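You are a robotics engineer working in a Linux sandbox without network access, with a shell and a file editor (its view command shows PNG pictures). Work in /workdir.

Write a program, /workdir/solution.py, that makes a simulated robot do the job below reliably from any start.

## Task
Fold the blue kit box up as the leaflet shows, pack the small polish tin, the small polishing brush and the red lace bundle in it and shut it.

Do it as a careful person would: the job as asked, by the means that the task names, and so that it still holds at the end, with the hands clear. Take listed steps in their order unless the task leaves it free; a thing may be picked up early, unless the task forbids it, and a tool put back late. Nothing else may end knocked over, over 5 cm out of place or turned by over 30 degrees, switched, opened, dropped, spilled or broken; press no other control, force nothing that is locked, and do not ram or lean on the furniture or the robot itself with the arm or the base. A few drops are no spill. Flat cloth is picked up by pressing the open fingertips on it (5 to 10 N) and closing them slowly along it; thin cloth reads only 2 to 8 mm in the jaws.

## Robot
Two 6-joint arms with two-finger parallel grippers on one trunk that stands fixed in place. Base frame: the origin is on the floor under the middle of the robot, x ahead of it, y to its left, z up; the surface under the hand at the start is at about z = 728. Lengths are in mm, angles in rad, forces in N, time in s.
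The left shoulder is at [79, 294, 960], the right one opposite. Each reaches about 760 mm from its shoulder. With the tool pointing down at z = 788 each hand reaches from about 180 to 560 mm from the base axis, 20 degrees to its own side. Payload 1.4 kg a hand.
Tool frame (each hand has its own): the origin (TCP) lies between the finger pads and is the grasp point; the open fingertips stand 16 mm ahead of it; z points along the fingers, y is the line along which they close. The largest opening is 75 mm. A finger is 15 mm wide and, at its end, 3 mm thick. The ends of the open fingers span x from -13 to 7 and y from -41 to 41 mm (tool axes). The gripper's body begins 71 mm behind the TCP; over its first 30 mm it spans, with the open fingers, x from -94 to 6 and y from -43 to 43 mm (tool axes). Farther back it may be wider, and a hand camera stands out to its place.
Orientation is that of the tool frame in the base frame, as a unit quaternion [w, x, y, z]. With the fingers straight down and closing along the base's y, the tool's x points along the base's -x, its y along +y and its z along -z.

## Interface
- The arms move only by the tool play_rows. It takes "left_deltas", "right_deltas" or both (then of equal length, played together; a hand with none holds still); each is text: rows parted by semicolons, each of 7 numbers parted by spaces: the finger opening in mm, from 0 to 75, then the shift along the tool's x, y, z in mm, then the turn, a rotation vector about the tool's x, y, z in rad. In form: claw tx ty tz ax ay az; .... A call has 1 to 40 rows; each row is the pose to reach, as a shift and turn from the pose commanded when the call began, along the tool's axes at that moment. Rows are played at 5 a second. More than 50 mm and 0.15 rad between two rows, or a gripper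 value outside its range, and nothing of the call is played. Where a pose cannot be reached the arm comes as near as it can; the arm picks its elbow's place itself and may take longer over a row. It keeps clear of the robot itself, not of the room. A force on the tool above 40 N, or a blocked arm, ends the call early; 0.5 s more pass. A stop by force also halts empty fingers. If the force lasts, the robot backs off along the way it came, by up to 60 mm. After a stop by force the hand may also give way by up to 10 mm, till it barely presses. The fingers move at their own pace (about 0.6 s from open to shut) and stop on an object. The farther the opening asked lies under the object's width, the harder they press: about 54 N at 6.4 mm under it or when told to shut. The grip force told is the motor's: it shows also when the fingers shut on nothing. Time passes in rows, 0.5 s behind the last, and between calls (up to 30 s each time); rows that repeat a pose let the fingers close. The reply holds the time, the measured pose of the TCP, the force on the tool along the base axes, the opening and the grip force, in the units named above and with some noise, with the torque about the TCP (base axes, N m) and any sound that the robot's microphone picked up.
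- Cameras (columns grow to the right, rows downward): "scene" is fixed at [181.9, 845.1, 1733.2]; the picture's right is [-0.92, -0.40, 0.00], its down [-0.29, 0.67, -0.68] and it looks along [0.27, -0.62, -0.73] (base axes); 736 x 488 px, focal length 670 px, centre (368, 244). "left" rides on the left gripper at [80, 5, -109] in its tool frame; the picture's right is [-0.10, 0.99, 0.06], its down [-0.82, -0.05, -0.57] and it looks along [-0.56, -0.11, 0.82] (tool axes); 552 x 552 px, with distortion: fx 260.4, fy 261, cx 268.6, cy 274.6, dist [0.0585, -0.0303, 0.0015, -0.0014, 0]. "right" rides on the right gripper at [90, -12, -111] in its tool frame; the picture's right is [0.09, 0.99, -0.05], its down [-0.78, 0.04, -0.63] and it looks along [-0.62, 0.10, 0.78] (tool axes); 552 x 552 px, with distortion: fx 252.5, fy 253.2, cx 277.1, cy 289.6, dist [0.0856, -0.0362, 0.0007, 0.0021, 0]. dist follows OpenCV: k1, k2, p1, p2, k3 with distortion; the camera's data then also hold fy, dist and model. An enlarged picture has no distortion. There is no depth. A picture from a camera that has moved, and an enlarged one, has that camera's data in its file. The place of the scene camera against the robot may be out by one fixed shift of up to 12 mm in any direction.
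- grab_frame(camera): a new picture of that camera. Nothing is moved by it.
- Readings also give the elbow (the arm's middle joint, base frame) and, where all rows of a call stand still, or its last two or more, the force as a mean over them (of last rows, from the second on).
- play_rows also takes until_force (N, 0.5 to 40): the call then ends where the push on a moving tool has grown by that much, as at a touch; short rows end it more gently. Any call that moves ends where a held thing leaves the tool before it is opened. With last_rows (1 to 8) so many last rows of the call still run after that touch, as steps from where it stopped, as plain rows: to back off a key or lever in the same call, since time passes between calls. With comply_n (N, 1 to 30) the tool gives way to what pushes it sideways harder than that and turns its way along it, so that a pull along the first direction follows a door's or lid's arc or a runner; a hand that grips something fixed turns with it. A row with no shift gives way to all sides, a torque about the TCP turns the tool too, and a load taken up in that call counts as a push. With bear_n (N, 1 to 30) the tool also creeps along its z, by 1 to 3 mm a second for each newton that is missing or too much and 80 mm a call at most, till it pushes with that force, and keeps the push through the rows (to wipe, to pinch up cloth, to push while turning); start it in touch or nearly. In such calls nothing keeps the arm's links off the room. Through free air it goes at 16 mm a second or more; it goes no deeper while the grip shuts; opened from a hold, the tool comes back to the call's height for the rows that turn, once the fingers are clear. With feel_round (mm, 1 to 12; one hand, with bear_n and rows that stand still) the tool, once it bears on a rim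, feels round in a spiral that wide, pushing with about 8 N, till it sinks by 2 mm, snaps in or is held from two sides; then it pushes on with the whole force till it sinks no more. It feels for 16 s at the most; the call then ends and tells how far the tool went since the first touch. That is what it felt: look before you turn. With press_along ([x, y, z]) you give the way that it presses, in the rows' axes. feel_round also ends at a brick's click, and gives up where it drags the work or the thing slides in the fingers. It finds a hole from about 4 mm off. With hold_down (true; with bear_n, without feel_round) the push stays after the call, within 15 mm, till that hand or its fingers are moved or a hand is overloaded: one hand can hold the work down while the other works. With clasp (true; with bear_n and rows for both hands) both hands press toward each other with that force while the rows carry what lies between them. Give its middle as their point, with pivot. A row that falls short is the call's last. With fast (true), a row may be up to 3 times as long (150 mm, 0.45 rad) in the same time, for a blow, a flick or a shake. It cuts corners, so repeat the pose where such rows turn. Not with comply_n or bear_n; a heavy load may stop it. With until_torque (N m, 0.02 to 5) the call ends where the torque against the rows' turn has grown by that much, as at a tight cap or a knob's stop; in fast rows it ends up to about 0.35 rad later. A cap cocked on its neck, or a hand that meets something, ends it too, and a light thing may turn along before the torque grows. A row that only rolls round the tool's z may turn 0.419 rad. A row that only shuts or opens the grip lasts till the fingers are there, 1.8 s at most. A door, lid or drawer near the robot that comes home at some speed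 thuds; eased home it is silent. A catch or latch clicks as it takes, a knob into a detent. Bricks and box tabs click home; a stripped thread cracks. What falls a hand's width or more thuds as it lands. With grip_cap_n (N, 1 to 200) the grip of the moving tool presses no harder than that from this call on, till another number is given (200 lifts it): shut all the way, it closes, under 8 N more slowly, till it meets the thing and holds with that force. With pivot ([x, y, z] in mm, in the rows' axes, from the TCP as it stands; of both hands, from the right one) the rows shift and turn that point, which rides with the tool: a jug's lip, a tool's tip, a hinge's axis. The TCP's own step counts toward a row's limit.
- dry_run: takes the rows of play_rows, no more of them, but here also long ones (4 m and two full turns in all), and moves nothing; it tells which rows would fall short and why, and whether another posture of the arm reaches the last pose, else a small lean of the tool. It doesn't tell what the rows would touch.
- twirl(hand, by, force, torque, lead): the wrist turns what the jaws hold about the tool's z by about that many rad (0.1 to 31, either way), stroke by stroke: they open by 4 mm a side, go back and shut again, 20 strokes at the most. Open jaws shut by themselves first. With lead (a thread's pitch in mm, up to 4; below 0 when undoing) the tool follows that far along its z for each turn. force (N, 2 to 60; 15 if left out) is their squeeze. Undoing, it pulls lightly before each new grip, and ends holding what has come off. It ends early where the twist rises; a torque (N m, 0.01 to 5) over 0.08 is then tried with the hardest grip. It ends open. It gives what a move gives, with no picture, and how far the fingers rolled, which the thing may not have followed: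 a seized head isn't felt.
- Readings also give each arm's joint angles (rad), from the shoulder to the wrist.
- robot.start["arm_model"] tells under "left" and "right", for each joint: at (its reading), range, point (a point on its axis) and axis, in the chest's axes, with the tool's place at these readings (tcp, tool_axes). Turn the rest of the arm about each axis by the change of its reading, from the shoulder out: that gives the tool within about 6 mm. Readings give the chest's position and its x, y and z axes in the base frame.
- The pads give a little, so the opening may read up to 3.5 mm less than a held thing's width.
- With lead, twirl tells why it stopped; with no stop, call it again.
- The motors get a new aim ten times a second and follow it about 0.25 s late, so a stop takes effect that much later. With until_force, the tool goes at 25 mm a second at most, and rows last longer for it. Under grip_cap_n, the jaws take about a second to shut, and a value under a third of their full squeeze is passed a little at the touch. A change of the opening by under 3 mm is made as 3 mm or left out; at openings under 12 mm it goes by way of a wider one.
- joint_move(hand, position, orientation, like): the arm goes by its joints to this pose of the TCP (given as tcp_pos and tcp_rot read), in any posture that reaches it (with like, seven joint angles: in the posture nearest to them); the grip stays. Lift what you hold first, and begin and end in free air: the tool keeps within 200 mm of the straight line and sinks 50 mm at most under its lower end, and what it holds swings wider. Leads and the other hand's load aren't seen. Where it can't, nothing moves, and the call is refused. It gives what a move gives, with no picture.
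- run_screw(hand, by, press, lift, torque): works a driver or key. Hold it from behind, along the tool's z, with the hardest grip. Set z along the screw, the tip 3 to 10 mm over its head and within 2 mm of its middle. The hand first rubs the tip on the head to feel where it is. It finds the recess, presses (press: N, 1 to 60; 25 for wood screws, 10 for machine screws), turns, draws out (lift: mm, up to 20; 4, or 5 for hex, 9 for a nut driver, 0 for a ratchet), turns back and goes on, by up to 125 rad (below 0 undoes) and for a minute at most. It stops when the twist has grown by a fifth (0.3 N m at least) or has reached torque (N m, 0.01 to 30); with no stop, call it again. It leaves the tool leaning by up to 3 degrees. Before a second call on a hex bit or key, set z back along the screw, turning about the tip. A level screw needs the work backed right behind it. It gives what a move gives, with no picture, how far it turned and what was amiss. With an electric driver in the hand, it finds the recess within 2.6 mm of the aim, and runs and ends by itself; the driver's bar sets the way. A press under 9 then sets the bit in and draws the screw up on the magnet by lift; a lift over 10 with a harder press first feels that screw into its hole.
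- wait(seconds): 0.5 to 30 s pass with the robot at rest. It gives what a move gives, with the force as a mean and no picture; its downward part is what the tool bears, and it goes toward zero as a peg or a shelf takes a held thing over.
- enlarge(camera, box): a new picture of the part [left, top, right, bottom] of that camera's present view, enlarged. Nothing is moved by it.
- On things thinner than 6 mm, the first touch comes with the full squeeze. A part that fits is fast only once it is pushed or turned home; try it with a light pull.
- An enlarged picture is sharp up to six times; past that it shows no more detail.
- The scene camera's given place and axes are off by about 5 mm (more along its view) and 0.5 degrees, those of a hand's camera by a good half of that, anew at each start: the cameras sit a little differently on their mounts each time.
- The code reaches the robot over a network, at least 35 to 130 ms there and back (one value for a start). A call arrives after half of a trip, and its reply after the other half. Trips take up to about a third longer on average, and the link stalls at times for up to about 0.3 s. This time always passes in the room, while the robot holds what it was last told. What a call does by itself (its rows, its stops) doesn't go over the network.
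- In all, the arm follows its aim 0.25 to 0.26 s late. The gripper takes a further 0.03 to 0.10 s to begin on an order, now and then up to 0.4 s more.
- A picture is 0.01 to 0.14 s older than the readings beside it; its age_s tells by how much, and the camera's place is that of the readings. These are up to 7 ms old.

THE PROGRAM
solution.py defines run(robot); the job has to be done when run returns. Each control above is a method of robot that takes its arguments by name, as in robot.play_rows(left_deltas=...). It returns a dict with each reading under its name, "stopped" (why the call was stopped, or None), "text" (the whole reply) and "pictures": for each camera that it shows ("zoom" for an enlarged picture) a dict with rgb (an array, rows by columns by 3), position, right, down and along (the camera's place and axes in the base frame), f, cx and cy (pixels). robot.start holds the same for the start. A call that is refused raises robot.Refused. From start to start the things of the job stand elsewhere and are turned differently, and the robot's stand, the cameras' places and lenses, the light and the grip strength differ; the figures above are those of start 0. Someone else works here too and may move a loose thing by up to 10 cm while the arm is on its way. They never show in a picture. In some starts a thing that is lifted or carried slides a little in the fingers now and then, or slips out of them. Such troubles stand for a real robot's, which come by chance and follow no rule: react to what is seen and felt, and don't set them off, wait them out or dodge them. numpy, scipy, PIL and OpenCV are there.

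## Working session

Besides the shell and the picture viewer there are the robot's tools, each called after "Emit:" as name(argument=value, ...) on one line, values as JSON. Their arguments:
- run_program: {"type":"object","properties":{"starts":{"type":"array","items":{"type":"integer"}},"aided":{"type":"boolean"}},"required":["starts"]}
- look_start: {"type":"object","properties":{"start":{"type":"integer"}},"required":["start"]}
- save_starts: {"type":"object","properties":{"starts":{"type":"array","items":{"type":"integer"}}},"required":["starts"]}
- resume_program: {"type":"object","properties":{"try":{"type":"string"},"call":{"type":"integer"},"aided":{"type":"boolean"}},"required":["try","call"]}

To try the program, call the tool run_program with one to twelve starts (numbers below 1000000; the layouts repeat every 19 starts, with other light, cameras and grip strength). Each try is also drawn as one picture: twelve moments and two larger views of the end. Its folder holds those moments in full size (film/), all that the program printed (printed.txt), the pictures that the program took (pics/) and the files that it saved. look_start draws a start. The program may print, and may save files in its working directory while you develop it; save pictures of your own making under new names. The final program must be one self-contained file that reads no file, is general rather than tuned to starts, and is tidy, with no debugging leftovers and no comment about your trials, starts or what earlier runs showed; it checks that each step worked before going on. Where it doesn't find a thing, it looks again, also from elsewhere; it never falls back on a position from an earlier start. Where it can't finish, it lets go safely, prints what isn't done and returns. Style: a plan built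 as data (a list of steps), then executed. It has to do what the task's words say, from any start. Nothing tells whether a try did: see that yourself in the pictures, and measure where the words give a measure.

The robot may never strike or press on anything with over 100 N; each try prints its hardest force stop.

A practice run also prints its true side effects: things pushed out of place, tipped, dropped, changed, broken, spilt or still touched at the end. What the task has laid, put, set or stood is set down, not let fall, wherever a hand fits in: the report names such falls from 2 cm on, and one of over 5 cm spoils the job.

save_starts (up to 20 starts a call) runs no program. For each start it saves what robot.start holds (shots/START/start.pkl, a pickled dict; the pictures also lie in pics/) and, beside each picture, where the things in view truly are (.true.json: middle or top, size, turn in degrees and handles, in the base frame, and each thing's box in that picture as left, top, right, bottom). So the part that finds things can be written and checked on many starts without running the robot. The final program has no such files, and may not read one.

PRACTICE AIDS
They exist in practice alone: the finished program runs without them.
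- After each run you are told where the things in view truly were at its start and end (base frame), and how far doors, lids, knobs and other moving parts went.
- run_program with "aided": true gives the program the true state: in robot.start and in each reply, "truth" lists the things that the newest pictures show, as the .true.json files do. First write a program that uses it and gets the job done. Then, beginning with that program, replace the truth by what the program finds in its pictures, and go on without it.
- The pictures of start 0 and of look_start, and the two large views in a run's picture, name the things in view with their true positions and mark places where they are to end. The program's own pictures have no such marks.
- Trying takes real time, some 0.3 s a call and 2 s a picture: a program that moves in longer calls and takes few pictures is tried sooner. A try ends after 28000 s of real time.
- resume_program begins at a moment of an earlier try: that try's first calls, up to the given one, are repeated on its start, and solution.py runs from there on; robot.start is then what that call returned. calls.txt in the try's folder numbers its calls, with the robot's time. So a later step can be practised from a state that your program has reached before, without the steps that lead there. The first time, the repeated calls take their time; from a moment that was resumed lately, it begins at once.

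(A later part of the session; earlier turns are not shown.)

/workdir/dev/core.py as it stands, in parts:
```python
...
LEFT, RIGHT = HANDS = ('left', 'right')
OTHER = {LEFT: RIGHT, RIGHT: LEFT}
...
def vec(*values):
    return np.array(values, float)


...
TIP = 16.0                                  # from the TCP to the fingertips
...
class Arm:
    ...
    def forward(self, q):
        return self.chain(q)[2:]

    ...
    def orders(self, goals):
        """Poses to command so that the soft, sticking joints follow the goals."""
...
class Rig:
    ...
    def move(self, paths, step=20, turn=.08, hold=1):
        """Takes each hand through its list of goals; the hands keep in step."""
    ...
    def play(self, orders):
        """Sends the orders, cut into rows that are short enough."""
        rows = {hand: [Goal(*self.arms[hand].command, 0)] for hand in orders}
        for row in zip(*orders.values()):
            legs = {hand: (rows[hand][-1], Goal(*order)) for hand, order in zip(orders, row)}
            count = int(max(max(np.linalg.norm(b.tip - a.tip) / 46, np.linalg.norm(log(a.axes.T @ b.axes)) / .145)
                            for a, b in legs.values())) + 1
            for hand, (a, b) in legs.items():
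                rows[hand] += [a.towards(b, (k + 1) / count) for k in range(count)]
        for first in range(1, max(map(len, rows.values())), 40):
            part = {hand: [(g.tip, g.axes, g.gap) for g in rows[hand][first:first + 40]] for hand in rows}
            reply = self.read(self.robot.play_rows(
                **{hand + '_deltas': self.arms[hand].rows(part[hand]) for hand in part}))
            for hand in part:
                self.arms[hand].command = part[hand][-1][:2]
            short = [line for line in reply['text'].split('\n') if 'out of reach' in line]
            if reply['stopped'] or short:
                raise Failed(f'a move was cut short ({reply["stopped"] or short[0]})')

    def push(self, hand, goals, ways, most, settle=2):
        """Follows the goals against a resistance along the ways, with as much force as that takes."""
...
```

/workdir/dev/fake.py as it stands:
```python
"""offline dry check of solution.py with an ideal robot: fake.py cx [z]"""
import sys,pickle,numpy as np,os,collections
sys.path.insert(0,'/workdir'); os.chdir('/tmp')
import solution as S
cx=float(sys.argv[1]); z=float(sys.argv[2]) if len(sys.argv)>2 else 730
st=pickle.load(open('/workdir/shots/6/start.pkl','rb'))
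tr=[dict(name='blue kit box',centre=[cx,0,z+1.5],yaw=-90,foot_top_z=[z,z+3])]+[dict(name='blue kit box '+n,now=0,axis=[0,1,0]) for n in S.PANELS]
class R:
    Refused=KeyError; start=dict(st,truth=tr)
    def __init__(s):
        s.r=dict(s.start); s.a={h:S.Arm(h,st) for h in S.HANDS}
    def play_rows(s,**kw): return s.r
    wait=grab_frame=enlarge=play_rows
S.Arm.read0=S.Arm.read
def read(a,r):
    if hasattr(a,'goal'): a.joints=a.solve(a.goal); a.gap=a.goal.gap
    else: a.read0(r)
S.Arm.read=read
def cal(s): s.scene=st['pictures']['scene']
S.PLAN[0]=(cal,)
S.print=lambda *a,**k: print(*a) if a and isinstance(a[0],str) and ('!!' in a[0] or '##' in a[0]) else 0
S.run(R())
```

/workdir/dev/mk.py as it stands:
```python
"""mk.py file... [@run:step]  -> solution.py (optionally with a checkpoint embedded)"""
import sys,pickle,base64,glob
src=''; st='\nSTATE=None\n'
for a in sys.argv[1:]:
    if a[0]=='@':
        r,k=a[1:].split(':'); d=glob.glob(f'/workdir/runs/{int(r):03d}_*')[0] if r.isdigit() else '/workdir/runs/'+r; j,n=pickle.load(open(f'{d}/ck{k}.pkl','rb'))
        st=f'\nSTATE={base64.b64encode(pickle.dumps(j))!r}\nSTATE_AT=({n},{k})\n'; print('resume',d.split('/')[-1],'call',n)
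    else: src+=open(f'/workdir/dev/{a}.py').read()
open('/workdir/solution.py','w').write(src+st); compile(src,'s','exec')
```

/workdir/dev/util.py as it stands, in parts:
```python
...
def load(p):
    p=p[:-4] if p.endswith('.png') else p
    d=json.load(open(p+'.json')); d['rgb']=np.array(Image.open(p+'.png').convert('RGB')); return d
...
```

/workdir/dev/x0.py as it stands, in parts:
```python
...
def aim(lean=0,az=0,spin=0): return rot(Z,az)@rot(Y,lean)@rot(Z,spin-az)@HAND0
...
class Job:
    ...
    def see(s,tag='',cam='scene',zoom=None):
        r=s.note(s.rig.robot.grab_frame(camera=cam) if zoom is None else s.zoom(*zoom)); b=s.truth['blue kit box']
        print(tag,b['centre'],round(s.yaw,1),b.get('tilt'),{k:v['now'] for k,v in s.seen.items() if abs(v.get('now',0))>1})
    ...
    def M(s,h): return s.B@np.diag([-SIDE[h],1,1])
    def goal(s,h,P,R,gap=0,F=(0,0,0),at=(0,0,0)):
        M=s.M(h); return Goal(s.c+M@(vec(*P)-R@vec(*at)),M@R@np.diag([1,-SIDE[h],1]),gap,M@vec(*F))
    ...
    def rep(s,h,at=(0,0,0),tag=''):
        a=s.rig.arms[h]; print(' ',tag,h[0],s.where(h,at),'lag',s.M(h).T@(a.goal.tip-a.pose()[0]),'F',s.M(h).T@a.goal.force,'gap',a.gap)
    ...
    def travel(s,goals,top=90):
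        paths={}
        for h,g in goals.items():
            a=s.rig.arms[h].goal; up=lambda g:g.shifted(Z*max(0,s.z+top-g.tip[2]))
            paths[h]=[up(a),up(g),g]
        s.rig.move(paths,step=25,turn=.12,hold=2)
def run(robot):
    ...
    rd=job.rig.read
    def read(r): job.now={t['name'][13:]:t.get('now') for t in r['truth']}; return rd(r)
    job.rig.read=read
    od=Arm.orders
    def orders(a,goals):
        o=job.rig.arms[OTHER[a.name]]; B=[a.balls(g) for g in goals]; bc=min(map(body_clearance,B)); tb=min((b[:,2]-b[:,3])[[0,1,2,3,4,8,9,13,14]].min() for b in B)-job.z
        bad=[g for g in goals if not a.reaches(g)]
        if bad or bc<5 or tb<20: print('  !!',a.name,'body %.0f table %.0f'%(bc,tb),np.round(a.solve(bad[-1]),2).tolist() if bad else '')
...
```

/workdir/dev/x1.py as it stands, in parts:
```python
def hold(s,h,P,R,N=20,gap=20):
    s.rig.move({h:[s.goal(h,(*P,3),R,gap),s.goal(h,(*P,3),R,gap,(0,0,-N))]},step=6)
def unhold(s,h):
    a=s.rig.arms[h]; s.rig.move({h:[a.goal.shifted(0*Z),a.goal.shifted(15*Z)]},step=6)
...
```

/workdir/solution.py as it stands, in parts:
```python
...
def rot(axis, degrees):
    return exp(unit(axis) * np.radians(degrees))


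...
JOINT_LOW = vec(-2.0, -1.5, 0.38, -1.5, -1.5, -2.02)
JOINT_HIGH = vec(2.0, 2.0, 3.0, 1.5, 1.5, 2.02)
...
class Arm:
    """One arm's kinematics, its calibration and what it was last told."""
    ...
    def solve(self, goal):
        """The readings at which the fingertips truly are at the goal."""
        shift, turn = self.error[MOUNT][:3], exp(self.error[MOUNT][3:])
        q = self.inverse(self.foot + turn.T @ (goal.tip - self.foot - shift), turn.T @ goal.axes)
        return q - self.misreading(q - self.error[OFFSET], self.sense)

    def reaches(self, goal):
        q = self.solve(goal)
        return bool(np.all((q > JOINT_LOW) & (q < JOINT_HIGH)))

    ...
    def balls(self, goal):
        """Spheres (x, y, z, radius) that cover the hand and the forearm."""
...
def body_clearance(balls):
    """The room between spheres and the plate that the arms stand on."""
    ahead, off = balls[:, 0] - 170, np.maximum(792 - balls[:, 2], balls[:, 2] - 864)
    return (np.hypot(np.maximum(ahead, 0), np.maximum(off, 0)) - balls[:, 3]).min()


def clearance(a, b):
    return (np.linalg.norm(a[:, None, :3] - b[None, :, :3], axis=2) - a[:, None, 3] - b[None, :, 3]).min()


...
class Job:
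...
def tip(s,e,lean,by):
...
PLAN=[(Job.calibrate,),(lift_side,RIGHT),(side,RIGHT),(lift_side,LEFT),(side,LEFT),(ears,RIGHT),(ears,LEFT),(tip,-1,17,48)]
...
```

Emit:
resume_program(try="025_start6", call=91, aided=true)

```text
start 6: the program ran to its end; ended at 283 s after 53 calls; force stops 0; side effects: none; picture: runs/029_start6/film.png
truly, at the start (base frame, mm): blue kit box middle [394.0, 36.0, 741.0], turned -90.0 degrees; small polish tin middle [453.0, 265.0, 749.0], turned 18.0 degrees; blue kit box inside top [396.0, 36.0, 742.0], turned -90.0 degrees; small polishing brush middle [353.0, 343.0, 750.0], turned 163.0 degrees; red lace bundle middle [319.0, -270.0, 748.0], turned -14.0 degrees; blue kit box right front ear middle [302.0, -83.0, 741.0], turned to -0.0 degrees (shut 90.0, open 0.0); blue kit box wall top middle [279.0, 37.0, 741.0], turned to -0.0 degrees (shut 90.0, open 0.0); blue kit box inner wall middle [254.0, 37.0, 741.0], turned to 0.0 degrees (shut 90.0, open 0.0); blue kit box front wall middle [305.0, 36.0, 741.0], turned to -0.0 degrees (shut 90.0, open 0.0); blue kit box left front ear middle [303.0, 155.0, 741.0], turned to -0.0 degrees (shut 90.0, open 0.0); blue kit box right side middle [393.0, -83.0, 741.0], turned to 0.0 degrees (shut 90.0, open 0.0); blue kit box left side middle [395.0, 155.0, 741.0], turned to 0.0 degrees (shut 90.0, open 0.0); blue kit box left back ear middle [484.0, 154.0, 741.0], turned to 0.0 degrees (shut 90.0, open 0.0); blue kit box right back ear middle [482.0, -84.0, 741.0], turned to 0.0 degrees (shut 90.0, open 0.0); blue kit box back wall middle [483.0, 35.0, 741.0], turned to -0.0 degrees (shut 90.0, open 0.0); blue kit box left lid wing middle [571.0, 143.0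, 741.0], turned to 0.0 degrees (shut 90.0, open 0.0)
truly, at the end (base frame, mm): blue kit box middle [396.0, 36.0, 741.0], turned -91.0 degrees; small polish tin middle [453.0, 265.0, 749.0], turned 18.0 degrees; blue kit box inside top [397.0, 36.0, 742.0], turned -91.0 degrees; small polishing brush middle [353.0, 343.0, 750.0], turned 163.0 degrees; red lace bundle middle [319.0, -270.0, 748.0], turned -14.0 degrees; blue kit box left side middle [397.0, 133.0, 763.0], turned to 87.6 degrees (shut 90.0, open 0.0); blue kit box right side middle [394.0, -62.0, 763.0], turned to 87.7 degrees (shut 90.0, open 0.0); blue kit box left back ear middle [461.0, 107.0, 764.0], turned to 87.5 degrees (shut 90.0, open 0.0); blue kit box right front ear middle [329.0, -32.0, 764.0], turned to 84.7 degrees (shut 90.0, open 0.0); blue kit box left front ear middle [331.0, 106.0, 764.0], turned to 84.3 degrees (shut 90.0, open 0.0); blue kit box right back ear middle [457.0, -37.0, 764.0], turned to 90.4 degrees (shut 90.0, open 0.0); blue kit box front wall middle [308.0, 37.0, 749.0], turned to 22.3 degrees (shut 90.0, open 0.0); blue kit box back wall middle [485.0, 34.0, 741.0], turned to -0.2 degrees (shut 90.0, open 0.0); blue kit box wall top middle [284.0, 38.0, 759.0], turned to 1.4 degrees (shut 90.0, open 0.0); blue kit box inner wall middle [261.0, 38.0, 769.0], turned to 0.5 degrees (shut 90.0, open 0.0); blue kit box left lid wing middle [574.0, 141.0, 741.0], turned to 0.0 degrees (shut 90.0, open 0.0)
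truly, parts that move: blue kit box right front ear turns from 90 (shut) to 0 (open) degrees: -0 at the start, -13 to 149.8 on the way, 84.7 at the end; blue kit box wall top turns from 90 (shut) to 0 (open) degrees: -0 at the start, -0 to 1.8 on the way, 1.4 at the end; blue kit box inner wall turns from 90 (shut) to 0 (open) degrees: 0 at the start, 0 to 0.5 on the way, 0.5 at the end; blue kit box front wall turns from 90 (shut) to 0 (open) degrees: -0 at the start, -0 to 45.6 on the way, 22.3 at the end; blue kit box left front ear turns from 90 (shut) to 0 (open) degrees: -0 at the start, -12.8 to 147.2 on the way, 84.3 at the end; blue kit box right side turns from 90 (shut) to 0 (open) degrees: 0 at the start, 0 to 89.5 on the way, 87.7 at the end; blue kit box left side turns from 90 (shut) to 0 (open) degrees: 0 at the start, 0 to 89.7 on the way, 87.6 at the end; blue kit box left back ear turns from 90 (shut) to 0 (open) degrees: 0 at the start, -12.9 to 152.6 on the way, 87.5 at the end
5.3}
## 6 ears left
  !! left body 23 table 59 [-0.33, 0.25, 2.63, 0.12, -0.51, -2.02]
  (40.1, 86.7) l [ 71.3 -99.7  11.2] lag [-0.6 -0.3  0.8] F [-0.8  0.6  0. ] gap 0.0
  (65.5, 85.5) l [ 59.9 -87.5  13.8] lag [ 1.4 -0.3  0.2] F [-0.6  0.8  0. ] gap 0.0
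  (97.8, 85.2) l [ 55.4 -69.8  18.7] lag [ 2.5 -3.7 -0.7] F [-0.3  1.   0. ] gap 0.0
  (115.3, 83.3) l [ 57.4 -55.5  23.3] lag [ 2.2 -4.4 -1.3] F [0.1 1.  0. ] gap 0.0
  (147.2, 80.2) l [ 70.2 -35.   22. ] lag [-0.1 -0.9 -2. ] F [0.7 0.7 0. ] gap 0.0
rel [395.0, 35.0, 741.0] -90.6 0 {'left front ear': 90.0, 'right side': 76.6, 'right front ear': 85.3, 'right back ear': 90.4, 'left side': 79.9, 'left back ear': -12.8}
  (43.2, 82.5) l [69.7 98.6  8.9] lag [1.  1.5 3.1] F [-0.8 -0.6  0. ] gap 0.0
  (69.8, 83.6) l [59.1 87.7 11. ] lag [2.1 0.2 3. ] F [-0.6 -0.8  0. ] gap 0.0
  (97.8, 84.0) l [55.1 72.2 15.2] lag [2.8 1.4 2.8] F [-0.3 -1.   0. ] gap 0.0
  (119.6, 81.7) l [59.3 57.5 19.4] lag [0.4 2.4 2.6] F [ 0.1 -1.   0. ] gap 0.0
  (152.6, 78.0) l [72.3 32.7 18.1] lag [-2.2  3.1  1.9] F [ 0.7 -0.7  0. ] gap 0.0
rel [395.0, 35.0, 741.0] -90.6 0 {'left back ear': 87.6, 'right side': 76.6, 'right front ear': 85.3, 'right back ear': 90.4, 'left side': 76.5, 'left front ear': 84.3}
## 7 tip -1 17 48
  !! right body 116 table 91 [0.49, 1.09, 0.8, 1.53, 0.17, -0.5]
   l [ 97.2 -20.9  19.4] lag [0.8 0.9 0.6] F [0. 0. 0.] gap 2.2
   r [ 96.9 -19.4  20. ] lag [ 1.1 -0.6  0. ] F [0. 0. 0.] gap 2.2
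  (20, 15.7) r [ 96.7 -36.9  35.4] lag [ 1.3  7.8 -0.7] F [ 0.   0.  -2.5] gap 2.2
  (30, 27.5) r [ 96.7 -44.2  40.6] lag [1.3 8.7 0.2] F [ 0.  0. -3.] gap 2.2
  !! right body 5 table 93 
  (48, 45.6) r [ 97.1 -57.9  49.5] lag [ 0.9  8.8 -1. ] F [ 0.  0. -3.] gap 2.2
[('', 46), ('tin', 0), ('inside', None), ('le', 0), ('left side', 88.8), ('right side', 88.9), ('left front ear', 85.7), ('right front ear', 85.7), ('right back ear', 90.4), ('left back ear', 87.5), ('front wall', 45.6), ('wall top', 1.4), ('inner wall', 0.4), ('back wall', -0.4), ('right lid wing', 0.0), ('left lid wing', 0.0)]
  !! right body 5 table 62 
rel [396.0, 36.0, 741.0] -91.1 0 {'left side': 87.6, 'right side': 87.7, 'left back ear': 87.5, 'right front ear': 84.7, 'left front ear': 84.3, 'right back ear': 90.4, 'front wall': 22.3, 'wall top': 1.4}
rel [396.0, 36.0, 741.0] -91.1 0 {'left side': 87.6, 'right side': 87.7, 'left back ear': 87.5, 'right front ear': 84.7, 'left front ear': 84.3, 'right back ear': 90.4, 'front wall': 22.3, 'wall top': 1.4}
```

```bash
cd /workdir/dev
python3 - <<'E'
s=open('x1.py').read()
a=s.index('PLAN=')
s=s[:a]+'''def ang(s,*names): return [s.now.get(n) for n in names]
FW=('front wall','wall top','inner wall','right front ear','left front ear','right side','left side')
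def roll(s,h):
    o=OTHER[h]; RH=aim(28,0,20); P=(45,15); R=aim(18,0,90); x=25; u=lambda a:vec(0,-np.cos(np.radians(a)),np.sin(np.radians(a))); H=vec(x,-66.5,1.5)
    s.travel({o:s.goal(o,(*P,20),RH,0),h:s.goal(h,(x,-166,20),R,0)},70)
    hold(s,o,P,RH,28,0)
    for A in (22,35,50),(65,80),(95,):
        s.rig.push(h,[s.goal(h,H+93*u(a)+[0,-4,-14],R,0,3*u(a+90)) for a in A],[s.M(h)@u(a+90) for a in A],7,0); s.rep(h,tag=ang(s,*FW))
    def pt(t,rho=31):
        b=min(90,.6*t); return H+45*Z+7*u(90+b)+rho*u(90+t)-2.5*u(180+t)
    for t in range(30,166,15):
        gap=0 if t<40 else min(56,pt(t)[1]+84)
        s.rig.push(h,[s.goal(h,pt(t)-[0,gap/2,0],R,gap,7*u(180+t))],[s.M(h)@u(180+t)],16,0); s.rep(h,(0,-gap/2,0),tag=(t,ang(s,*FW)))
    s.see('',h)
def squeeze(s,h):
    R=aim(18,0,90); x=25
    for gap in 26,20,15,10,6,0:
        s.rig.move({h:[s.goal(h,(x,-68+max(gap,10)/2,16),R,gap)]},hold=3); s.rep(h,tag=ang(s,*FW))
    s.rig.move({h:[s.goal(h,(x,-63,16),R,40)]},hold=3); s.rig.move({h:[s.goal(h,(x,-63,70),R,40)]},hold=3); s.rep(h,tag=ang(s,*FW)); s.see('rel',h)
'''+s[a:].replace(']\n',',(roll,RIGHT),(squeeze,RIGHT)]\n')
open('x1.py','w').write(s)
s=open('x0.py').read()
s=s.replace("""def read(r): job.now={t['name'][13:]:t.get('now') for t in r['truth']}; return rd(r)""","""def read(r):
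        job.now={t['name'][13:]:t.get('now') for t in r['truth']}
        for l in r.get('text','').split('\\n'):
            if 'sound' in l.lower() or 'heard' in l.lower(): print('  >>',l)
        return rd(r)""")
open('x0.py','w').write(s)
E
python3 mk.py core flat x0 x1; python3 fake.py 396|tail -n +13; python3 mk.py core flat x0 x1 @29:8
```

```text
resume 029_start6 call 144
```

```bash
cd /workdir/dev; python3 mk.py core flat x0 x1; python3 fake.py 396|tail -n 8; python3 mk.py core flat x0 x1 @29:8
```

```text
## 2 side right
## 3 lift_side left
## 4 side left
## 5 ears right
## 6 ears left
## 7 tip -1 17 48
## 8 roll right
## 9 squeeze right
resume 029_start6 call 144
```

Emit:
resume_program(try="029_start6", call=144, aided=true)

```text
start 6: the program crashed; ended at 319 s after 21 calls; force stops 0; side effects: kit box is still touched; kit box front is still touched; kit box inner is still touched; picture: runs/030_start6/film.png
truly, at the start (base frame, mm): blue kit box middle [394.0, 36.0, 741.0], turned -90.0 degrees; small polish tin middle [453.0, 265.0, 749.0], turned 18.0 degrees; blue kit box inside top [396.0, 36.0, 742.0], turned -90.0 degrees; small polishing brush middle [353.0, 343.0, 750.0], turned 163.0 degrees; red lace bundle middle [319.0, -270.0, 748.0], turned -14.0 degrees; blue kit box right front ear middle [302.0, -83.0, 741.0], turned to -0.0 degrees (shut 90.0, open 0.0); blue kit box wall top middle [279.0, 37.0, 741.0], turned to -0.0 degrees (shut 90.0, open 0.0); blue kit box inner wall middle [254.0, 37.0, 741.0], turned to 0.0 degrees (shut 90.0, open 0.0); blue kit box front wall middle [305.0, 36.0, 741.0], turned to -0.0 degrees (shut 90.0, open 0.0); blue kit box left front ear middle [303.0, 155.0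, 741.0], turned to -0.0 degrees (shut 90.0, open 0.0); blue kit box right side middle [393.0, -83.0, 741.0], turned to 0.0 degrees (shut 90.0, open 0.0); blue kit box left side middle [395.0, 155.0, 741.0], turned to 0.0 degrees (shut 90.0, open 0.0); blue kit box left back ear middle [484.0, 154.0, 741.0], turned to 0.0 degrees (shut 90.0, open 0.0); blue kit box right back ear middle [482.0, -84.0, 741.0], turned to 0.0 degrees (shut 90.0, open 0.0); blue kit box back wall middle [483.0, 35.0, 741.0], turned to -0.0 degrees (shut 90.0, open 0.0); blue kit box left lid wing middle [571.0, 143.0, 741.0], turned to 0.0 degrees (shut 90.0, open 0.0)
truly, at the end (base frame, mm): blue kit box middle [396.0, 36.0, 741.0], turned -91.0 degrees; small polish tin middle [453.0, 265.0, 749.0], turned 18.0 degrees; blue kit box inside top [397.0, 36.0, 742.0], turned -91.0 degrees; small polishing brush middle [353.0, 343.0, 750.0], turned 163.0 degrees; red lace bundle middle [319.0, -270.0, 748.0], turned -14.0 degrees; blue kit box inner wall middle [342.0, 37.0, 765.0], turned to 80.9 degrees (shut 90.0, open 0.0); blue kit box front wall middle [329.0, 37.0, 763.0], turned to 90.2 degrees (shut 90.0, open 0.0); blue kit box wall top middle [333.0, 37.0, 786.0], turned to 82.2 degrees (shut 90.0, open 0.0); blue kit box right front ear middle [331.0, -31.0, 764.0], turned to 89.7 degrees (shut 90.0, open 0.0); blue kit box left side middle [398.0, 133.0, 763.0], turned to 89.0 degrees (shut 90.0, open 0.0); blue kit box left back ear middle [461.0, 106.0, 764.0], turned to 87.4 degrees (shut 90.0, open 0.0); blue kit box left front ear middle [334.0, 105.0, 764.0], turned to 89.7 degrees (shut 90.0, open 0.0); blue kit box right side middle [394.0, -61.0, 763.0], turned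 to 89.0 degrees (shut 90.0, open 0.0); blue kit box back wall middle [485.0, 34.0, 741.0], turned to 0.1 degrees (shut 90.0, open 0.0); blue kit box right back ear middle [457.0, -37.0, 764.0], turned to 90.3 degrees (shut 90.0, open 0.0); blue kit box lid middle [569.0, 32.0, 741.0], turned to -0.1 degrees (shut 90.0, open 0.0)
truly, parts that move: blue kit box right front ear turns from 90 (shut) to 0 (open) degrees: -0 at the start, -13 to 149.8 on the way, 89.7 at the end; blue kit box wall top turns from 90 (shut) to 0 (open) degrees: -0 at the start, -0 to 97.7 on the way, 82.2 at the end; blue kit box inner wall turns from 90 (shut) to 0 (open) degrees: 0 at the start, 0 to 80.9 on the way, 80.9 at the end; blue kit box front wall turns from 90 (shut) to 0 (open) degrees: -0 at the start, -0 to 90.7 on the way, 90.2 at the end; blue kit box left front ear turns from 90 (shut) to 0 (open) degrees: -0 at the start, -12.8 to 147.2 on the way, 89.7 at the end; blue kit box right side turns from 90 (shut) to 0 (open) degrees: 0 at the start, 0 to 90.1 on the way, 89 at the end; blue kit box left side turns from 90 (shut) to 0 (open) degrees: 0 at the start, 0 to 90.1 on the way, 89 at the end; blue kit box left back ear turns from 90 (shut) to 0 (open) degrees: 0 at the start, -12.9 to 152.6 on the way, 87.4 at the end
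  0.8  3.8] F [-0.   6.1 -3.5] gap 0.0
  (45, [90.7, 44.5, 12.6, 94.8, 93.4, 85.9, 86.1]) r [ 27.9 -30.6  73.8] lag [ -2.8 -12.6   3.6] F [ 0.   4.9 -4.9] gap 40.6
  (60, [90.7, 58.2, 12.4, 94.2, 93.6, 85.9, 86.1]) r [ 27.6 -25.8  65. ] lag [ -2.5 -11.    5.9] F [ 0.   3.5 -6.1] gap 47.5
  (75, [90.7, 69.5, 12.3, 95.0, 94.7, 86.7, 86.8]) r [ 26.4 -22.7  57. ] lag [-1.5 -9.6  6. ] F [-0.   1.8 -6.8] gap 51.6
  (90, [90.5, 84.5, 12.2, 95.2, 95.0, 88.5, 88.6]) r [ 26.3 -22.7  45.8] lag [-1.4 -7.1  8.3] F [ 0.  0. -7.] gap 54.7
  (105, [86.9, 97.0, 14.0, 89.7, 89.8, 89.9, 89.9]) r [ 27.5 -28.6  36.8] lag [-2.7 -1.   7.6] F [ 0.  -1.8 -6.8] gap 54.7
  (120, [87.6, 97.3, 26.6, 90.1, 90.1, 90.1, 90.1]) r [ 27.  -32.5  29.4] lag [-2.4  0.8  6. ] F [-0.  -3.5 -6.1] gap 51.8
  (135, [88.2, 97.7, 47.5, 89.5, 89.5, 90.1, 90.1]) r [ 27.9 -41.5  19.2] lag [-3.2  5.6  8. ] F [-0.  -4.9 -4.9] gap 48.2
  (150, [88.6, 97.7, 60.1, 89.5, 89.5, 90.1, 90.1]) r [ 27.1 -49.1  16.3] lag [-2.3  7.3  4.3] F [-0.  -6.1 -3.5] gap 42.7
  (165, [88.6, 97.5, 60.5, 89.5, 89.5, 90.1, 90.1]) r [ 27.1 -49.6  16.1] lag [-2.1  0.5  1.2] F [-0.  -6.8 -1.8] gap 35.3
 [396.0, 36.0, 741.0] -90.6 0 {'front wall': 88.6, 'inner wall': 60.5, 'wall top': 97.5, 'right front ear': 89.5, 'left side': 90.1, 'left back ear': 87.4, 'left front ear': 89.5, 'right side': 90.1, 'right back ear': 90.3}
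## 9 squeeze right
  [88.4, 96.7, 54.5, 89.5, 89.5, 90.1, 90.1] r [ 25.4 -56.4  19.8] lag [-0.4  1.4 -3.8] F [0. 0. 0.] gap 25.9
Traceback (most recent call last):
  File "solution.py", line 428, in run
    print('##',k,f.__name__,*args); f(job,*args)
                                    ~^^^^^^^^^^^
  File "solution.py", line 506, in squeeze
    s.rig.move({h:[s.goal(h,(x,-68+max(gap,10)/2,16),R,gap)]},hold=3); s.rep(h,tag=ang(s,*FW))
    ~~~~~~~~~~^^^^^^^^^^^^^^^^^^^^^^^^^^^^^^^^^^^^^^^^^^^^^^^^^^^^^^^
  File "solution.py", line 235, in move
    self.play(orders)
    ~~~~~~~~~^^^^^^^^
  File "solution.py", line 423, in play
    pl(o)
    ~~^^^
  File "solution.py", line 254, in play
    raise Failed(f'a move was cut short ({reply["stopped"] or short[0]})')
<run_path>.Failed: a move was cut short (stopped in row 3 (right hand): the held thing left the tool; the commanded pose is now the measured one)
```

```bash
cd /workdir/dev; head -7 ../runs/030_start6/printed.txt; python3 - <<'E'
s=open('core.py').read()
s=s.replace("""            if reply['stopped'] or short:
""","""            if 'left the tool' in (reply['stopped'] or ''):
                print('  >>', reply['stopped'])
                for hand in part:
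                    self.arms[hand].command = self.arms[hand].forward(self.arms[hand].joints)
                return self.play({hand: orders[hand][-1:] * 3 for hand in orders})
            if reply['stopped'] or short:
""")
open('core.py','w').write(s)
E
python3 mk.py core flat x0 x1 @30:9
```

```text
## 8 roll right
  !! right body 4 table 86 
  [47.4, 6.6, 5.6, 84.7, 84.3, 87.5, 87.1] r [  26.1 -130.1   59.9] lag [-1.1 -0.2 -1.2] F [-0.6  2.4 -0.5] gap 0.0
  [78.8, 6.7, 5.8, 88.2, 88.2, 86.1, 86.2] r [ 25.8 -80.9  79.9] lag [-0.8 -5.8 -0.8] F [-0.4  2.3 -0.3] gap 0.0
  [90.6, 6.6, 5.3, 90.1, 90.1, 86.1, 86.2] r [ 26.8 -62.   79.1] lag [-1.8 -0.4  1. ] F [-0.   3.  -0.3] gap 0.0
  (30, [90.7, 16.5, 11.5, 91.7, 90.2, 86.0, 86.2]) r [ 26.9 -51.8  77.5] lag [-1.9  0.8  3.8] F [-0.   6.1 -3.5] gap 0.0
  (45, [90.7, 44.5, 12.6, 94.8, 93.4, 85.9, 86.1]) r [ 27.9 -30.6  73.8] lag [ -2.8 -12.6   3.6] F [ 0.   4.9 -4.9] gap 40.6
resume 030_start6 call 163
```

Emit:
resume_program(try="030_start6", call=163, aided=true)

```text
start 6: the program ran to its end; ended at 330 s after 10 calls; force stops 0; side effects: kit box is still touched; picture: runs/031_start6/film.png
truly, at the start (base frame, mm): blue kit box middle [394.0, 36.0, 741.0], turned -90.0 degrees; small polish tin middle [453.0, 265.0, 749.0], turned 18.0 degrees; blue kit box inside top [396.0, 36.0, 742.0], turned -90.0 degrees; small polishing brush middle [353.0, 343.0, 750.0], turned 163.0 degrees; red lace bundle middle [319.0, -270.0, 748.0], turned -14.0 degrees; blue kit box right front ear middle [302.0, -83.0, 741.0], turned to -0.0 degrees (shut 90.0, open 0.0); blue kit box wall top middle [279.0, 37.0, 741.0], turned to -0.0 degrees (shut 90.0, open 0.0); blue kit box inner wall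 middle [254.0, 37.0, 741.0], turned to 0.0 degrees (shut 90.0, open 0.0); blue kit box front wall middle [305.0, 36.0, 741.0], turned to -0.0 degrees (shut 90.0, open 0.0); blue kit box left front ear middle [303.0, 155.0, 741.0], turned to -0.0 degrees (shut 90.0, open 0.0); blue kit box right side middle [393.0, -83.0, 741.0], turned to 0.0 degrees (shut 90.0, open 0.0); blue kit box left side middle [395.0, 155.0, 741.0], turned to 0.0 degrees (shut 90.0, open 0.0); blue kit box left back ear middle [484.0, 154.0, 741.0], turned to 0.0 degrees (shut 90.0, open 0.0); blue kit box right back ear middle [482.0, -84.0, 741.0], turned to 0.0 degrees (shut 90.0, open 0.0); blue kit box back wall middle [483.0, 35.0, 741.0], turned to -0.0 degrees (shut 90.0, open 0.0); blue kit box left lid wing middle [571.0, 143.0, 741.0], turned to 0.0 degrees (shut 90.0, open 0.0)
truly, at the end (base frame, mm): blue kit box middle [396.0, 35.0, 741.0], turned -91.0 degrees; small polish tin middle [453.0, 265.0, 749.0], turned 18.0 degrees; blue kit box inside top [398.0, 35.0, 742.0], turned -91.0 degrees; small polishing brush middle [353.0, 343.0, 750.0], turned 163.0 degrees; red lace bundle middle [319.0, -270.0, 748.0], turned -14.0 degrees; blue kit box left side middle [398.0, 133.0, 763.0], turned to 87.5 degrees (shut 90.0, open 0.0); blue kit box inner wall middle [326.0, 37.0, 787.0], turned to 60.6 degrees (shut 90.0, open 0.0); blue kit box left back ear middle [462.0, 107.0, 764.0], turned to 87.0 degrees (shut 90.0, open 0.0); blue kit box wall top middle [303.0, 37.0, 780.0], turned to 56.3 degrees (shut 90.0, open 0.0); blue kit box right front ear middle [330.0, -32.0, 764.0], turned to 85.4 degrees (shut 90.0, open 0.0); blue kit box front wall middle [316.0, 37.0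, 759.0], turned to 52.0 degrees (shut 90.0, open 0.0); blue kit box left front ear middle [332.0, 106.0, 764.0], turned to 85.3 degrees (shut 90.0, open 0.0); blue kit box back wall middle [485.0, 34.0, 741.0], turned to 0.0 degrees (shut 90.0, open 0.0); blue kit box right side middle [395.0, -62.0, 763.0], turned to 87.6 degrees (shut 90.0, open 0.0); blue kit box right back ear middle [458.0, -38.0, 764.0], turned to 90.2 degrees (shut 90.0, open 0.0); blue kit box lid middle [569.0, 33.0, 741.0], turned to -0.0 degrees (shut 90.0, open 0.0)
truly, parts that move: blue kit box right front ear turns from 90 (shut) to 0 (open) degrees: -0 at the start, -0 to 95.2 on the way, 85.4 at the end; blue kit box wall top turns from 90 (shut) to 0 (open) degrees: -0 at the start, -0 to 97.7 on the way, 56.3 at the end; blue kit box inner wall turns from 90 (shut) to 0 (open) degrees: 0 at the start, 0 to 109.7 on the way, 60.6 at the end; blue kit box front wall turns from 90 (shut) to 0 (open) degrees: -0 at the start, -0 to 90.7 on the way, 52 at the end; blue kit box left front ear turns from 90 (shut) to 0 (open) degrees: -0 at the start, -0 to 95 on the way, 85.3 at the end; blue kit box right side turns from 90 (shut) to 0 (open) degrees: 0 at the start, 0 to 90.1 on the way, 87.6 at the end; blue kit box left side turns from 90 (shut) to 0 (open) degrees: 0 at the start, 0 to 90.1 on the way, 87.5 at the end; blue kit box left back ear turns from 90 (shut) to 0 (open) degrees: 0 at the start, 0 to 87.5 on the way, 87 at the end
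## 9 squeeze right
  [88.4, 96.7, 54.5, 89.5, 89.5, 90.1, 90.1] r [ 25.4 -56.4  19.8] lag [-0.4  1.4 -3.8] F [0. 0. 0.] gap 25.9
  >> stopped in row 3 (right hand): the held thing left the tool; the commanded pose is now the measured one
  [90.3, 81.2, 82.3, 89.8, 89.8, 89.0, 89.0] r [ 25.8 -58.4  20.3] lag [-0.8  0.4 -4.3] F [0. 0. 0.] gap 17.3
  [90.1, 81.0, 82.9, 89.6, 89.6, 88.8, 88.8] r [ 24.7 -59.9  20.2] lag [ 0.3 -0.6 -4.2] F [0. 0. 0.] gap 17.0
  [90.4, 71.8, 98.6, 89.9, 89.9, 88.6, 88.6] r [ 24.2 -61.5  20.7] lag [ 0.8 -1.5 -4.7] F [0. 0. 0.] gap 13.4
  [89.9, 70.4, 109.7, 89.6, 89.6, 88.3, 88.3] r [ 25.6 -63.2  20.1] lag [-0.6  0.2 -4.1] F [0. 0. 0.] gap 8.6
  [89.9, 70.4, 109.7, 89.6, 89.6, 88.3, 88.3] r [ 25.6 -63.2  20.1] lag [-0.6  0.2 -4.1] F [0. 0. 0.] gap 8.6
  [52.0, 56.3, 60.6, 85.4, 85.3, 87.6, 87.5] r [ 23.9 -63.1  71.7] lag [ 1.1  0.1 -1.7] F [0. 0. 0.] gap 39.6
rel [396.0, 35.0, 741.0] -91.1 0 {'left side': 87.5, 'inner wall': 60.6, 'left back ear': 87.0, 'wall top': 56.3, 'right front ear': 85.4, 'front wall': 52.0, 'left front ear': 85.3, 'right side': 87.6, 'right back ear': 90.2}
```

```bash
cd /workdir/dev; python3 - <<'E'
s=open('x1.py').read()
a=s.index('def squeeze'); b=s.index('PLAN=')
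s=s[:a]+'''def squeeze(s,h):
    R=aim(18,0,90); x=25; o=OTHER[h]; RH=aim(28,0,20)
    for gap in 5,8:
        s.rig.move({h:[s.goal(h,(x,-63,16),R,gap)]},hold=5); s.rep(h,tag=ang(s,*FW))
        if gap==5: unhold(s,o); s.travel({o:s.goal(o,(55,-60,55),RH,0)},65)
    for F in 0,5,10,15,20,25,30:
        s.rig.move({o:[s.goal(o,(55,-60,48),RH,0,(0,0,-F))]},hold=2); s.rep(o,tag=ang(s,*FW)+[s.rig.arms[h].gap])
    print(s.rig.robot.wait(seconds=1)['text'])
    s.rig.move({h:[s.goal(h,(x,-63,16),R,40)]},hold=3); s.rep(h,tag=ang(s,*FW)); unhold(s,o); s.rep(h,tag=ang(s,*FW)); s.rig.move({h:[s.goal(h,(x,-63,70),R,40)]},hold=3); s.rep(h,tag=ang(s,*FW)); s.see('rel',h)
'''+s[b:]
open('x1.py','w').write(s)
E
python3 mk.py core flat x0 x1; python3 fake.py 396|tail -n 4; python3 mk.py core flat x0 x1 @30:9
```

```text
  !! arms -1
  !! arms -0
  !! arms -1
  !! arms -7
resume 030_start6 call 163
```

Emit:
resume_program(try="030_start6", call=163, aided=true)

```text
start 6: the program ran to its end; ended at 347 s after 16 calls; force stops 0; side effects: none; picture: runs/032_start6/film.png
truly, at the start (base frame, mm): blue kit box middle [394.0, 36.0, 741.0], turned -90.0 degrees; small polish tin middle [453.0, 265.0, 749.0], turned 18.0 degrees; blue kit box inside top [396.0, 36.0, 742.0], turned -90.0 degrees; small polishing brush middle [353.0, 343.0, 750.0], turned 163.0 degrees; red lace bundle middle [319.0, -270.0, 748.0], turned -14.0 degrees; blue kit box right front ear middle [302.0, -83.0, 741.0], turned to -0.0 degrees (shut 90.0, open 0.0); blue kit box wall top middle [279.0, 37.0, 741.0], turned to -0.0 degrees (shut 90.0, open 0.0); blue kit box inner wall middle [254.0, 37.0, 741.0], turned to 0.0 degrees (shut 90.0, open 0.0); blue kit box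 front wall middle [305.0, 36.0, 741.0], turned to -0.0 degrees (shut 90.0, open 0.0); blue kit box left front ear middle [303.0, 155.0, 741.0], turned to -0.0 degrees (shut 90.0, open 0.0); blue kit box right side middle [393.0, -83.0, 741.0], turned to 0.0 degrees (shut 90.0, open 0.0); blue kit box left side middle [395.0, 155.0, 741.0], turned to 0.0 degrees (shut 90.0, open 0.0); blue kit box left back ear middle [484.0, 154.0, 741.0], turned to 0.0 degrees (shut 90.0, open 0.0); blue kit box right back ear middle [482.0, -84.0, 741.0], turned to 0.0 degrees (shut 90.0, open 0.0); blue kit box back wall middle [483.0, 35.0, 741.0], turned to -0.0 degrees (shut 90.0, open 0.0); blue kit box left lid wing middle [571.0, 143.0, 741.0], turned to 0.0 degrees (shut 90.0, open 0.0)
truly, at the end (base frame, mm): blue kit box middle [395.0, 36.0, 741.0], turned -91.0 degrees; small polish tin middle [453.0, 265.0, 749.0], turned 18.0 degrees; blue kit box inside top [396.0, 36.0, 742.0], turned -91.0 degrees; small polishing brush middle [353.0, 343.0, 750.0], turned 163.0 degrees; red lace bundle middle [319.0, -270.0, 748.0], turned -14.0 degrees; blue kit box wall top middle [331.0, 37.0, 786.0], turned to 84.4 degrees (shut 90.0, open 0.0); blue kit box left front ear middle [332.0, 105.0, 764.0], turned to 89.6 degrees (shut 90.0, open 0.0); blue kit box inner wall middle [335.0, 37.0, 764.0], turned to 94.7 degrees (shut 90.0, open 0.0); blue kit box front wall middle [328.0, 37.0, 763.0], turned to 89.4 degrees (shut 90.0, open 0.0); blue kit box right front ear middle [330.0, -31.0, 764.0], turned to 89.6 degrees (shut 90.0, open 0.0); blue kit box left side middle [396.0, 133.0, 763.0], turned to 89.2 degrees (shut 90.0, open 0.0); blue kit box right side middle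 [393.0, -61.0, 763.0], turned to 89.1 degrees (shut 90.0, open 0.0); blue kit box left back ear middle [460.0, 107.0, 763.0], turned to 87.4 degrees (shut 90.0, open 0.0); blue kit box right back ear middle [457.0, -36.0, 764.0], turned to 90.3 degrees (shut 90.0, open 0.0); blue kit box back wall middle [484.0, 35.0, 741.0], turned to -0.0 degrees (shut 90.0, open 0.0); blue kit box left lid wing middle [572.0, 142.0, 741.0], turned to 0.0 degrees (shut 90.0, open 0.0)
truly, parts that move: blue kit box right front ear turns from 90 (shut) to 0 (open) degrees: -0 at the start, -0 to 89.6 on the way, 89.6 at the end; blue kit box wall top turns from 90 (shut) to 0 (open) degrees: -0 at the start, -0 to 97.5 on the way, 84.4 at the end; blue kit box inner wall turns from 90 (shut) to 0 (open) degrees: 0 at the start, 0 to 110.2 on the way, 94.7 at the end; blue kit box front wall turns from 90 (shut) to 0 (open) degrees: -0 at the start, -0 to 90 on the way, 89.4 at the end; blue kit box left front ear turns from 90 (shut) to 0 (open) degrees: -0 at the start, -0 to 89.6 on the way, 89.6 at the end; blue kit box right side turns from 90 (shut) to 0 (open) degrees: 0 at the start, 0 to 90.1 on the way, 89.1 at the end; blue kit box left side turns from 90 (shut) to 0 (open) degrees: 0 at the start, 0 to 90.1 on the way, 89.2 at the end; blue kit box left back ear turns from 90 (shut) to 0 (open) degrees: 0 at the start, 0 to 87.4 on the way, 87.4 at the end
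## 9 squeeze right
  [90.0, 69.9, 110.2, None, 89.6, 89.1, 89.2] r [ 26.1 -64.4  17.3] lag [-1.1  1.4 -1.3] F [0. 0. 0.] gap 8.6
  [90.0, 70.2, 109.9, None, 89.6, 89.1, 89.2] r [ 25.3 -64.5  17.8] lag [-0.3  1.5 -1.8] F [0. 0. 0.] gap 8.6
  [90.0, 70.3, 109.9, None, 89.6, 89.1, 89.2, 8.6] l [ 56.3 -59.8  51.3] lag [-1.3 -0.2 -3.3] F [0. 0. 0.] gap 0.0
  [90.0, 70.3, 109.8, None, 89.6, 89.1, 89.2, 8.6] l [ 57.3 -59.8  50.2] lag [-2.3 -0.2 -2.2] F [ 0.  0. -5.] gap 0.0
  [90.0, 70.3, 109.8, None, 89.6, 89.1, 89.2, 8.6] l [ 57.9 -59.4  49.3] lag [-2.9 -0.6 -1.3] F [  0.   0. -10.] gap 0.0
  [90.0, 70.4, 109.7, None, 89.6, 89.1, 89.2, 8.6] l [ 58.  -59.3  49.2] lag [-3.  -0.7 -1.2] F [  0.   0. -15.] gap 0.0
  [90.0, 70.6, 109.6, None, 89.6, 89.1, 89.2, 8.6] l [ 59.1 -60.4  47.5] lag [-4.1  0.4  0.5] F [  0.   0. -20.] gap 0.0
  [90.0, 70.7, 109.4, None, 89.6, 89.1, 89.2, 8.6] l [ 60.6 -63.   44.1] lag [-5.6  3.   3.9] F [  0.   0. -25.] gap 0.0
  [89.9, 71.0, 109.2, None, 89.6, 89.1, 89.2, 8.6] l [ 60.5 -63.2  43.3] lag [-5.5  3.2  4.7] F [  0.   0. -30.] gap 0.0
clock: 338.9
left_tcp_pos: [332.6, 104.2, 797.8]
left_tcp_rot: [0.006, 0.136, 0.963, -0.234]
left_force: [1.4, 3.0, 32.3]
left_mean force: [1.36, 2.32, 32.3]
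left_wrist_torque: [-0.27, -0.12, -0.09]
left_opening: 0.0
left_grip_force: 38.9
left_joint angles: [0.387, 0.518, 0.0, 2.018, 0.469, 1.115, 0.138]
left_elbow: [199.8, 243.1, 1189.1]
right_tcp_pos: [330.4, 2.9, 770.7]
right_tcp_rot: [0.099, -0.689, 0.707, 0.125]
right_force: [-3.9, -3.2, 0.6]
right_mean force: [-3.66, -3.2, 1.12]
right_wrist_torque: [-0.1, 0.15, -0.08]
right_opening: 8.6
right_grip_force: 35.5
right_joint angles: [0.812, 0.677, 0.0, 1.775, 0.476, 1.328, -0.707]
right_elbow: [187.7, -165.1, 1166.1]
chest position: [-0.5, 0.2, 960.0]
chest axes: [[1.0, 0.0, 0.0004], [0.0, 1.0, 0.0], [-0.0004, 0.0, 1.0]]
  >> heard: click, click
  [89.9, 84.4, 94.7, None, 89.6, 89.1, 89.2] r [ 25.3 -64.4  17.8] lag [-0.3  1.4 -1.8] F [0. 0. 0.] gap 39.6
  [89.4, 84.4, 94.7, None, 89.6, 89.1, 89.2] r [ 25.3 -64.4  17.8] lag [-0.3  1.4 -1.8] F [0. 0. 0.] gap 39.6
  [89.4, 84.4, 94.7, None, 89.6, 89.1, 89.2] r [ 24.  -63.6  73.2] lag [ 1.   0.6 -3.2] F [0. 0. 0.] gap 39.6
rel [395.0, 36.0, 741.0] -90.6 0 {'wall top': 84.4, 'left front ear': 89.6, 'inner wall': 94.7, 'front wall': 89.4, 'right front ear': 89.6, 'left side': 89.2, 'right side': 89.1, 'left back ear': 87.4, 'right back ear': 90.3}
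```

```bash
cd /workdir/dev
cat > /tmp/r.py <<'E'
import sys,pickle; sys.path.insert(0,'/workdir')
from solution import *
st=pickle.load(open('/workdir/shots/6/start.pkl','rb'))
np.set_printoptions(precision=2)
def J(cx,z=730):
    j=Job.__new__(Job); j.c=vec(cx,0,z); j.B=rot(Z,-90); j.z=z; return j
A={h:Arm(h,st) for h in HANDS}
def chk(j,P,R,gap=0,h=RIGHT):
    g=j.goal(h,P,R,gap); a=A[h]; b=a.balls(g); q=a.solve(g)
    return '%s m%.2f body %4.0f tab %4.0f mir %4.0f %s'%('ok ' if a.reaches(g) else 'NO ',min((q-JOINT_LOW).min(),(JOINT_HIGH-q).min()),body_clearance(b),(b[:,2]-b[:,3])[[0,1,2,3,4,8,9,13,14]].min()-j.z,clearance(b,b*[1,-1,1,1]),q)
E
cat > /tmp/r1.py <<'E'
exec(open('/tmp/r.py').read())
for cx in 380,420:
  j=J(cx)
  for beta,lid in (55,0),(55,33),(55,60):
    for lam in 45,60,75,90:
      H=vec(0,66.5,1.5)+45*rot(X,beta)@Y; L=rot(X,beta+lid-90)
      print(cx,beta,lid,lam,chk(j,H+L@vec(103,0,65),L@aim(lam,0,90),30))
E
python3 /tmp/r1.py
```

```text
380 55 0 45 NO  m-0.37 body  173 tab   93 mir  186 [0.18 1.46 0.24 1.87 0.88 1.34]
380 55 0 60 NO  m-0.32 body  169 tab   59 mir  201 [0.12 1.51 0.24 1.82 1.1  1.36]
380 55 0 75 NO  m-0.06 body  183 tab   25 mir  204 [0.06 1.41 0.55 1.56 1.34 1.34]
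380 55 0 90 NO  m-0.04 body  203 tab   -6 mir  206 [ 0.03  1.15  1.64 -1.22  1.54 -0.61]
380 55 33 45 ok  m0.73 body  256 tab  110 mir  186 [0.23 0.68 1.54 0.73 0.77 1.25]
380 55 33 60 ok  m0.47 body  253 tab   68 mir  201 [0.14 0.7  1.64 0.59 1.03 1.28]
380 55 33 75 ok  m0.20 body  247 tab   27 mir  204 [0.08 0.76 1.71 0.42 1.3  1.28]
380 55 33 90 NO  m-0.04 body  181 tab  -11 mir  206 [ 0.04  0.98  1.98 -1.39  1.54 -0.03]
380 55 60 45 ok  m0.75 body  182 tab  101 mir  186 [ 0.3   0.34  2.25 -0.11  0.63  1.23]
380 55 60 60 ok  m0.55 body  183 tab   63 mir  201 [ 0.18  0.44  2.27 -0.24  0.95  1.28]
380 55 60 75 ok  m0.24 body  179 tab   26 mir  204 [ 0.09  0.59  2.23 -0.39  1.26  1.29]
380 55 60 90 NO  m-0.08 body  142 tab   -8 mir  206 [ 0.04  0.95  2.2  -1.58  1.53  0.44]
420 55 0 45 NO  m-0.38 body  172 tab   93 mir  186 [0.17 1.47 0.24 1.88 0.87 1.36]
420 55 0 60 NO  m-0.33 body  169 tab   59 mir  201 [0.11 1.51 0.24 1.83 1.1  1.37]
420 55 0 75 NO  m-0.24 body  163 tab   25 mir  204 [0.06 1.57 0.24 1.74 1.34 1.36]
420 55 0 90 NO  m-0.04 body  204 tab   -6 mir  206 [ 0.03  1.25  1.39 -1.07  1.54 -0.61]
420 55 33 45 ok  m0.63 body  255 tab  110 mir  186 [0.21 0.84 1.26 0.87 0.77 1.27]
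420 55 33 60 ok  m0.46 body  255 tab   68 mir  201 [0.13 0.85 1.37 0.73 1.04 1.31]
420 55 33 75 ok  m0.20 body  247 tab   27 mir  204 [0.07 0.9  1.46 0.57 1.3  1.3 ]
420 55 33 90 NO  m-0.04 body  202 tab  -11 mir  206 [ 0.03  1.05  1.77 -1.25  1.54 -0.03]
420 55 60 45 ok  m0.76 body  220 tab  101 mir  186 [ 0.27  0.46  2.07 -0.02  0.65  1.26]
420 55 60 60 ok  m0.54 body  216 tab   63 mir  201 [ 0.16  0.54  2.08 -0.14  0.96  1.31]
420 55 60 75 ok  m0.24 body  209 tab   26 mir  204 [ 0.08  0.68  2.04 -0.26  1.26  1.32]
420 55 60 90 NO  m-0.03 body  173 tab   -8 mir  206 [ 0.04  1.    2.02 -1.44  1.53  0.44]
```

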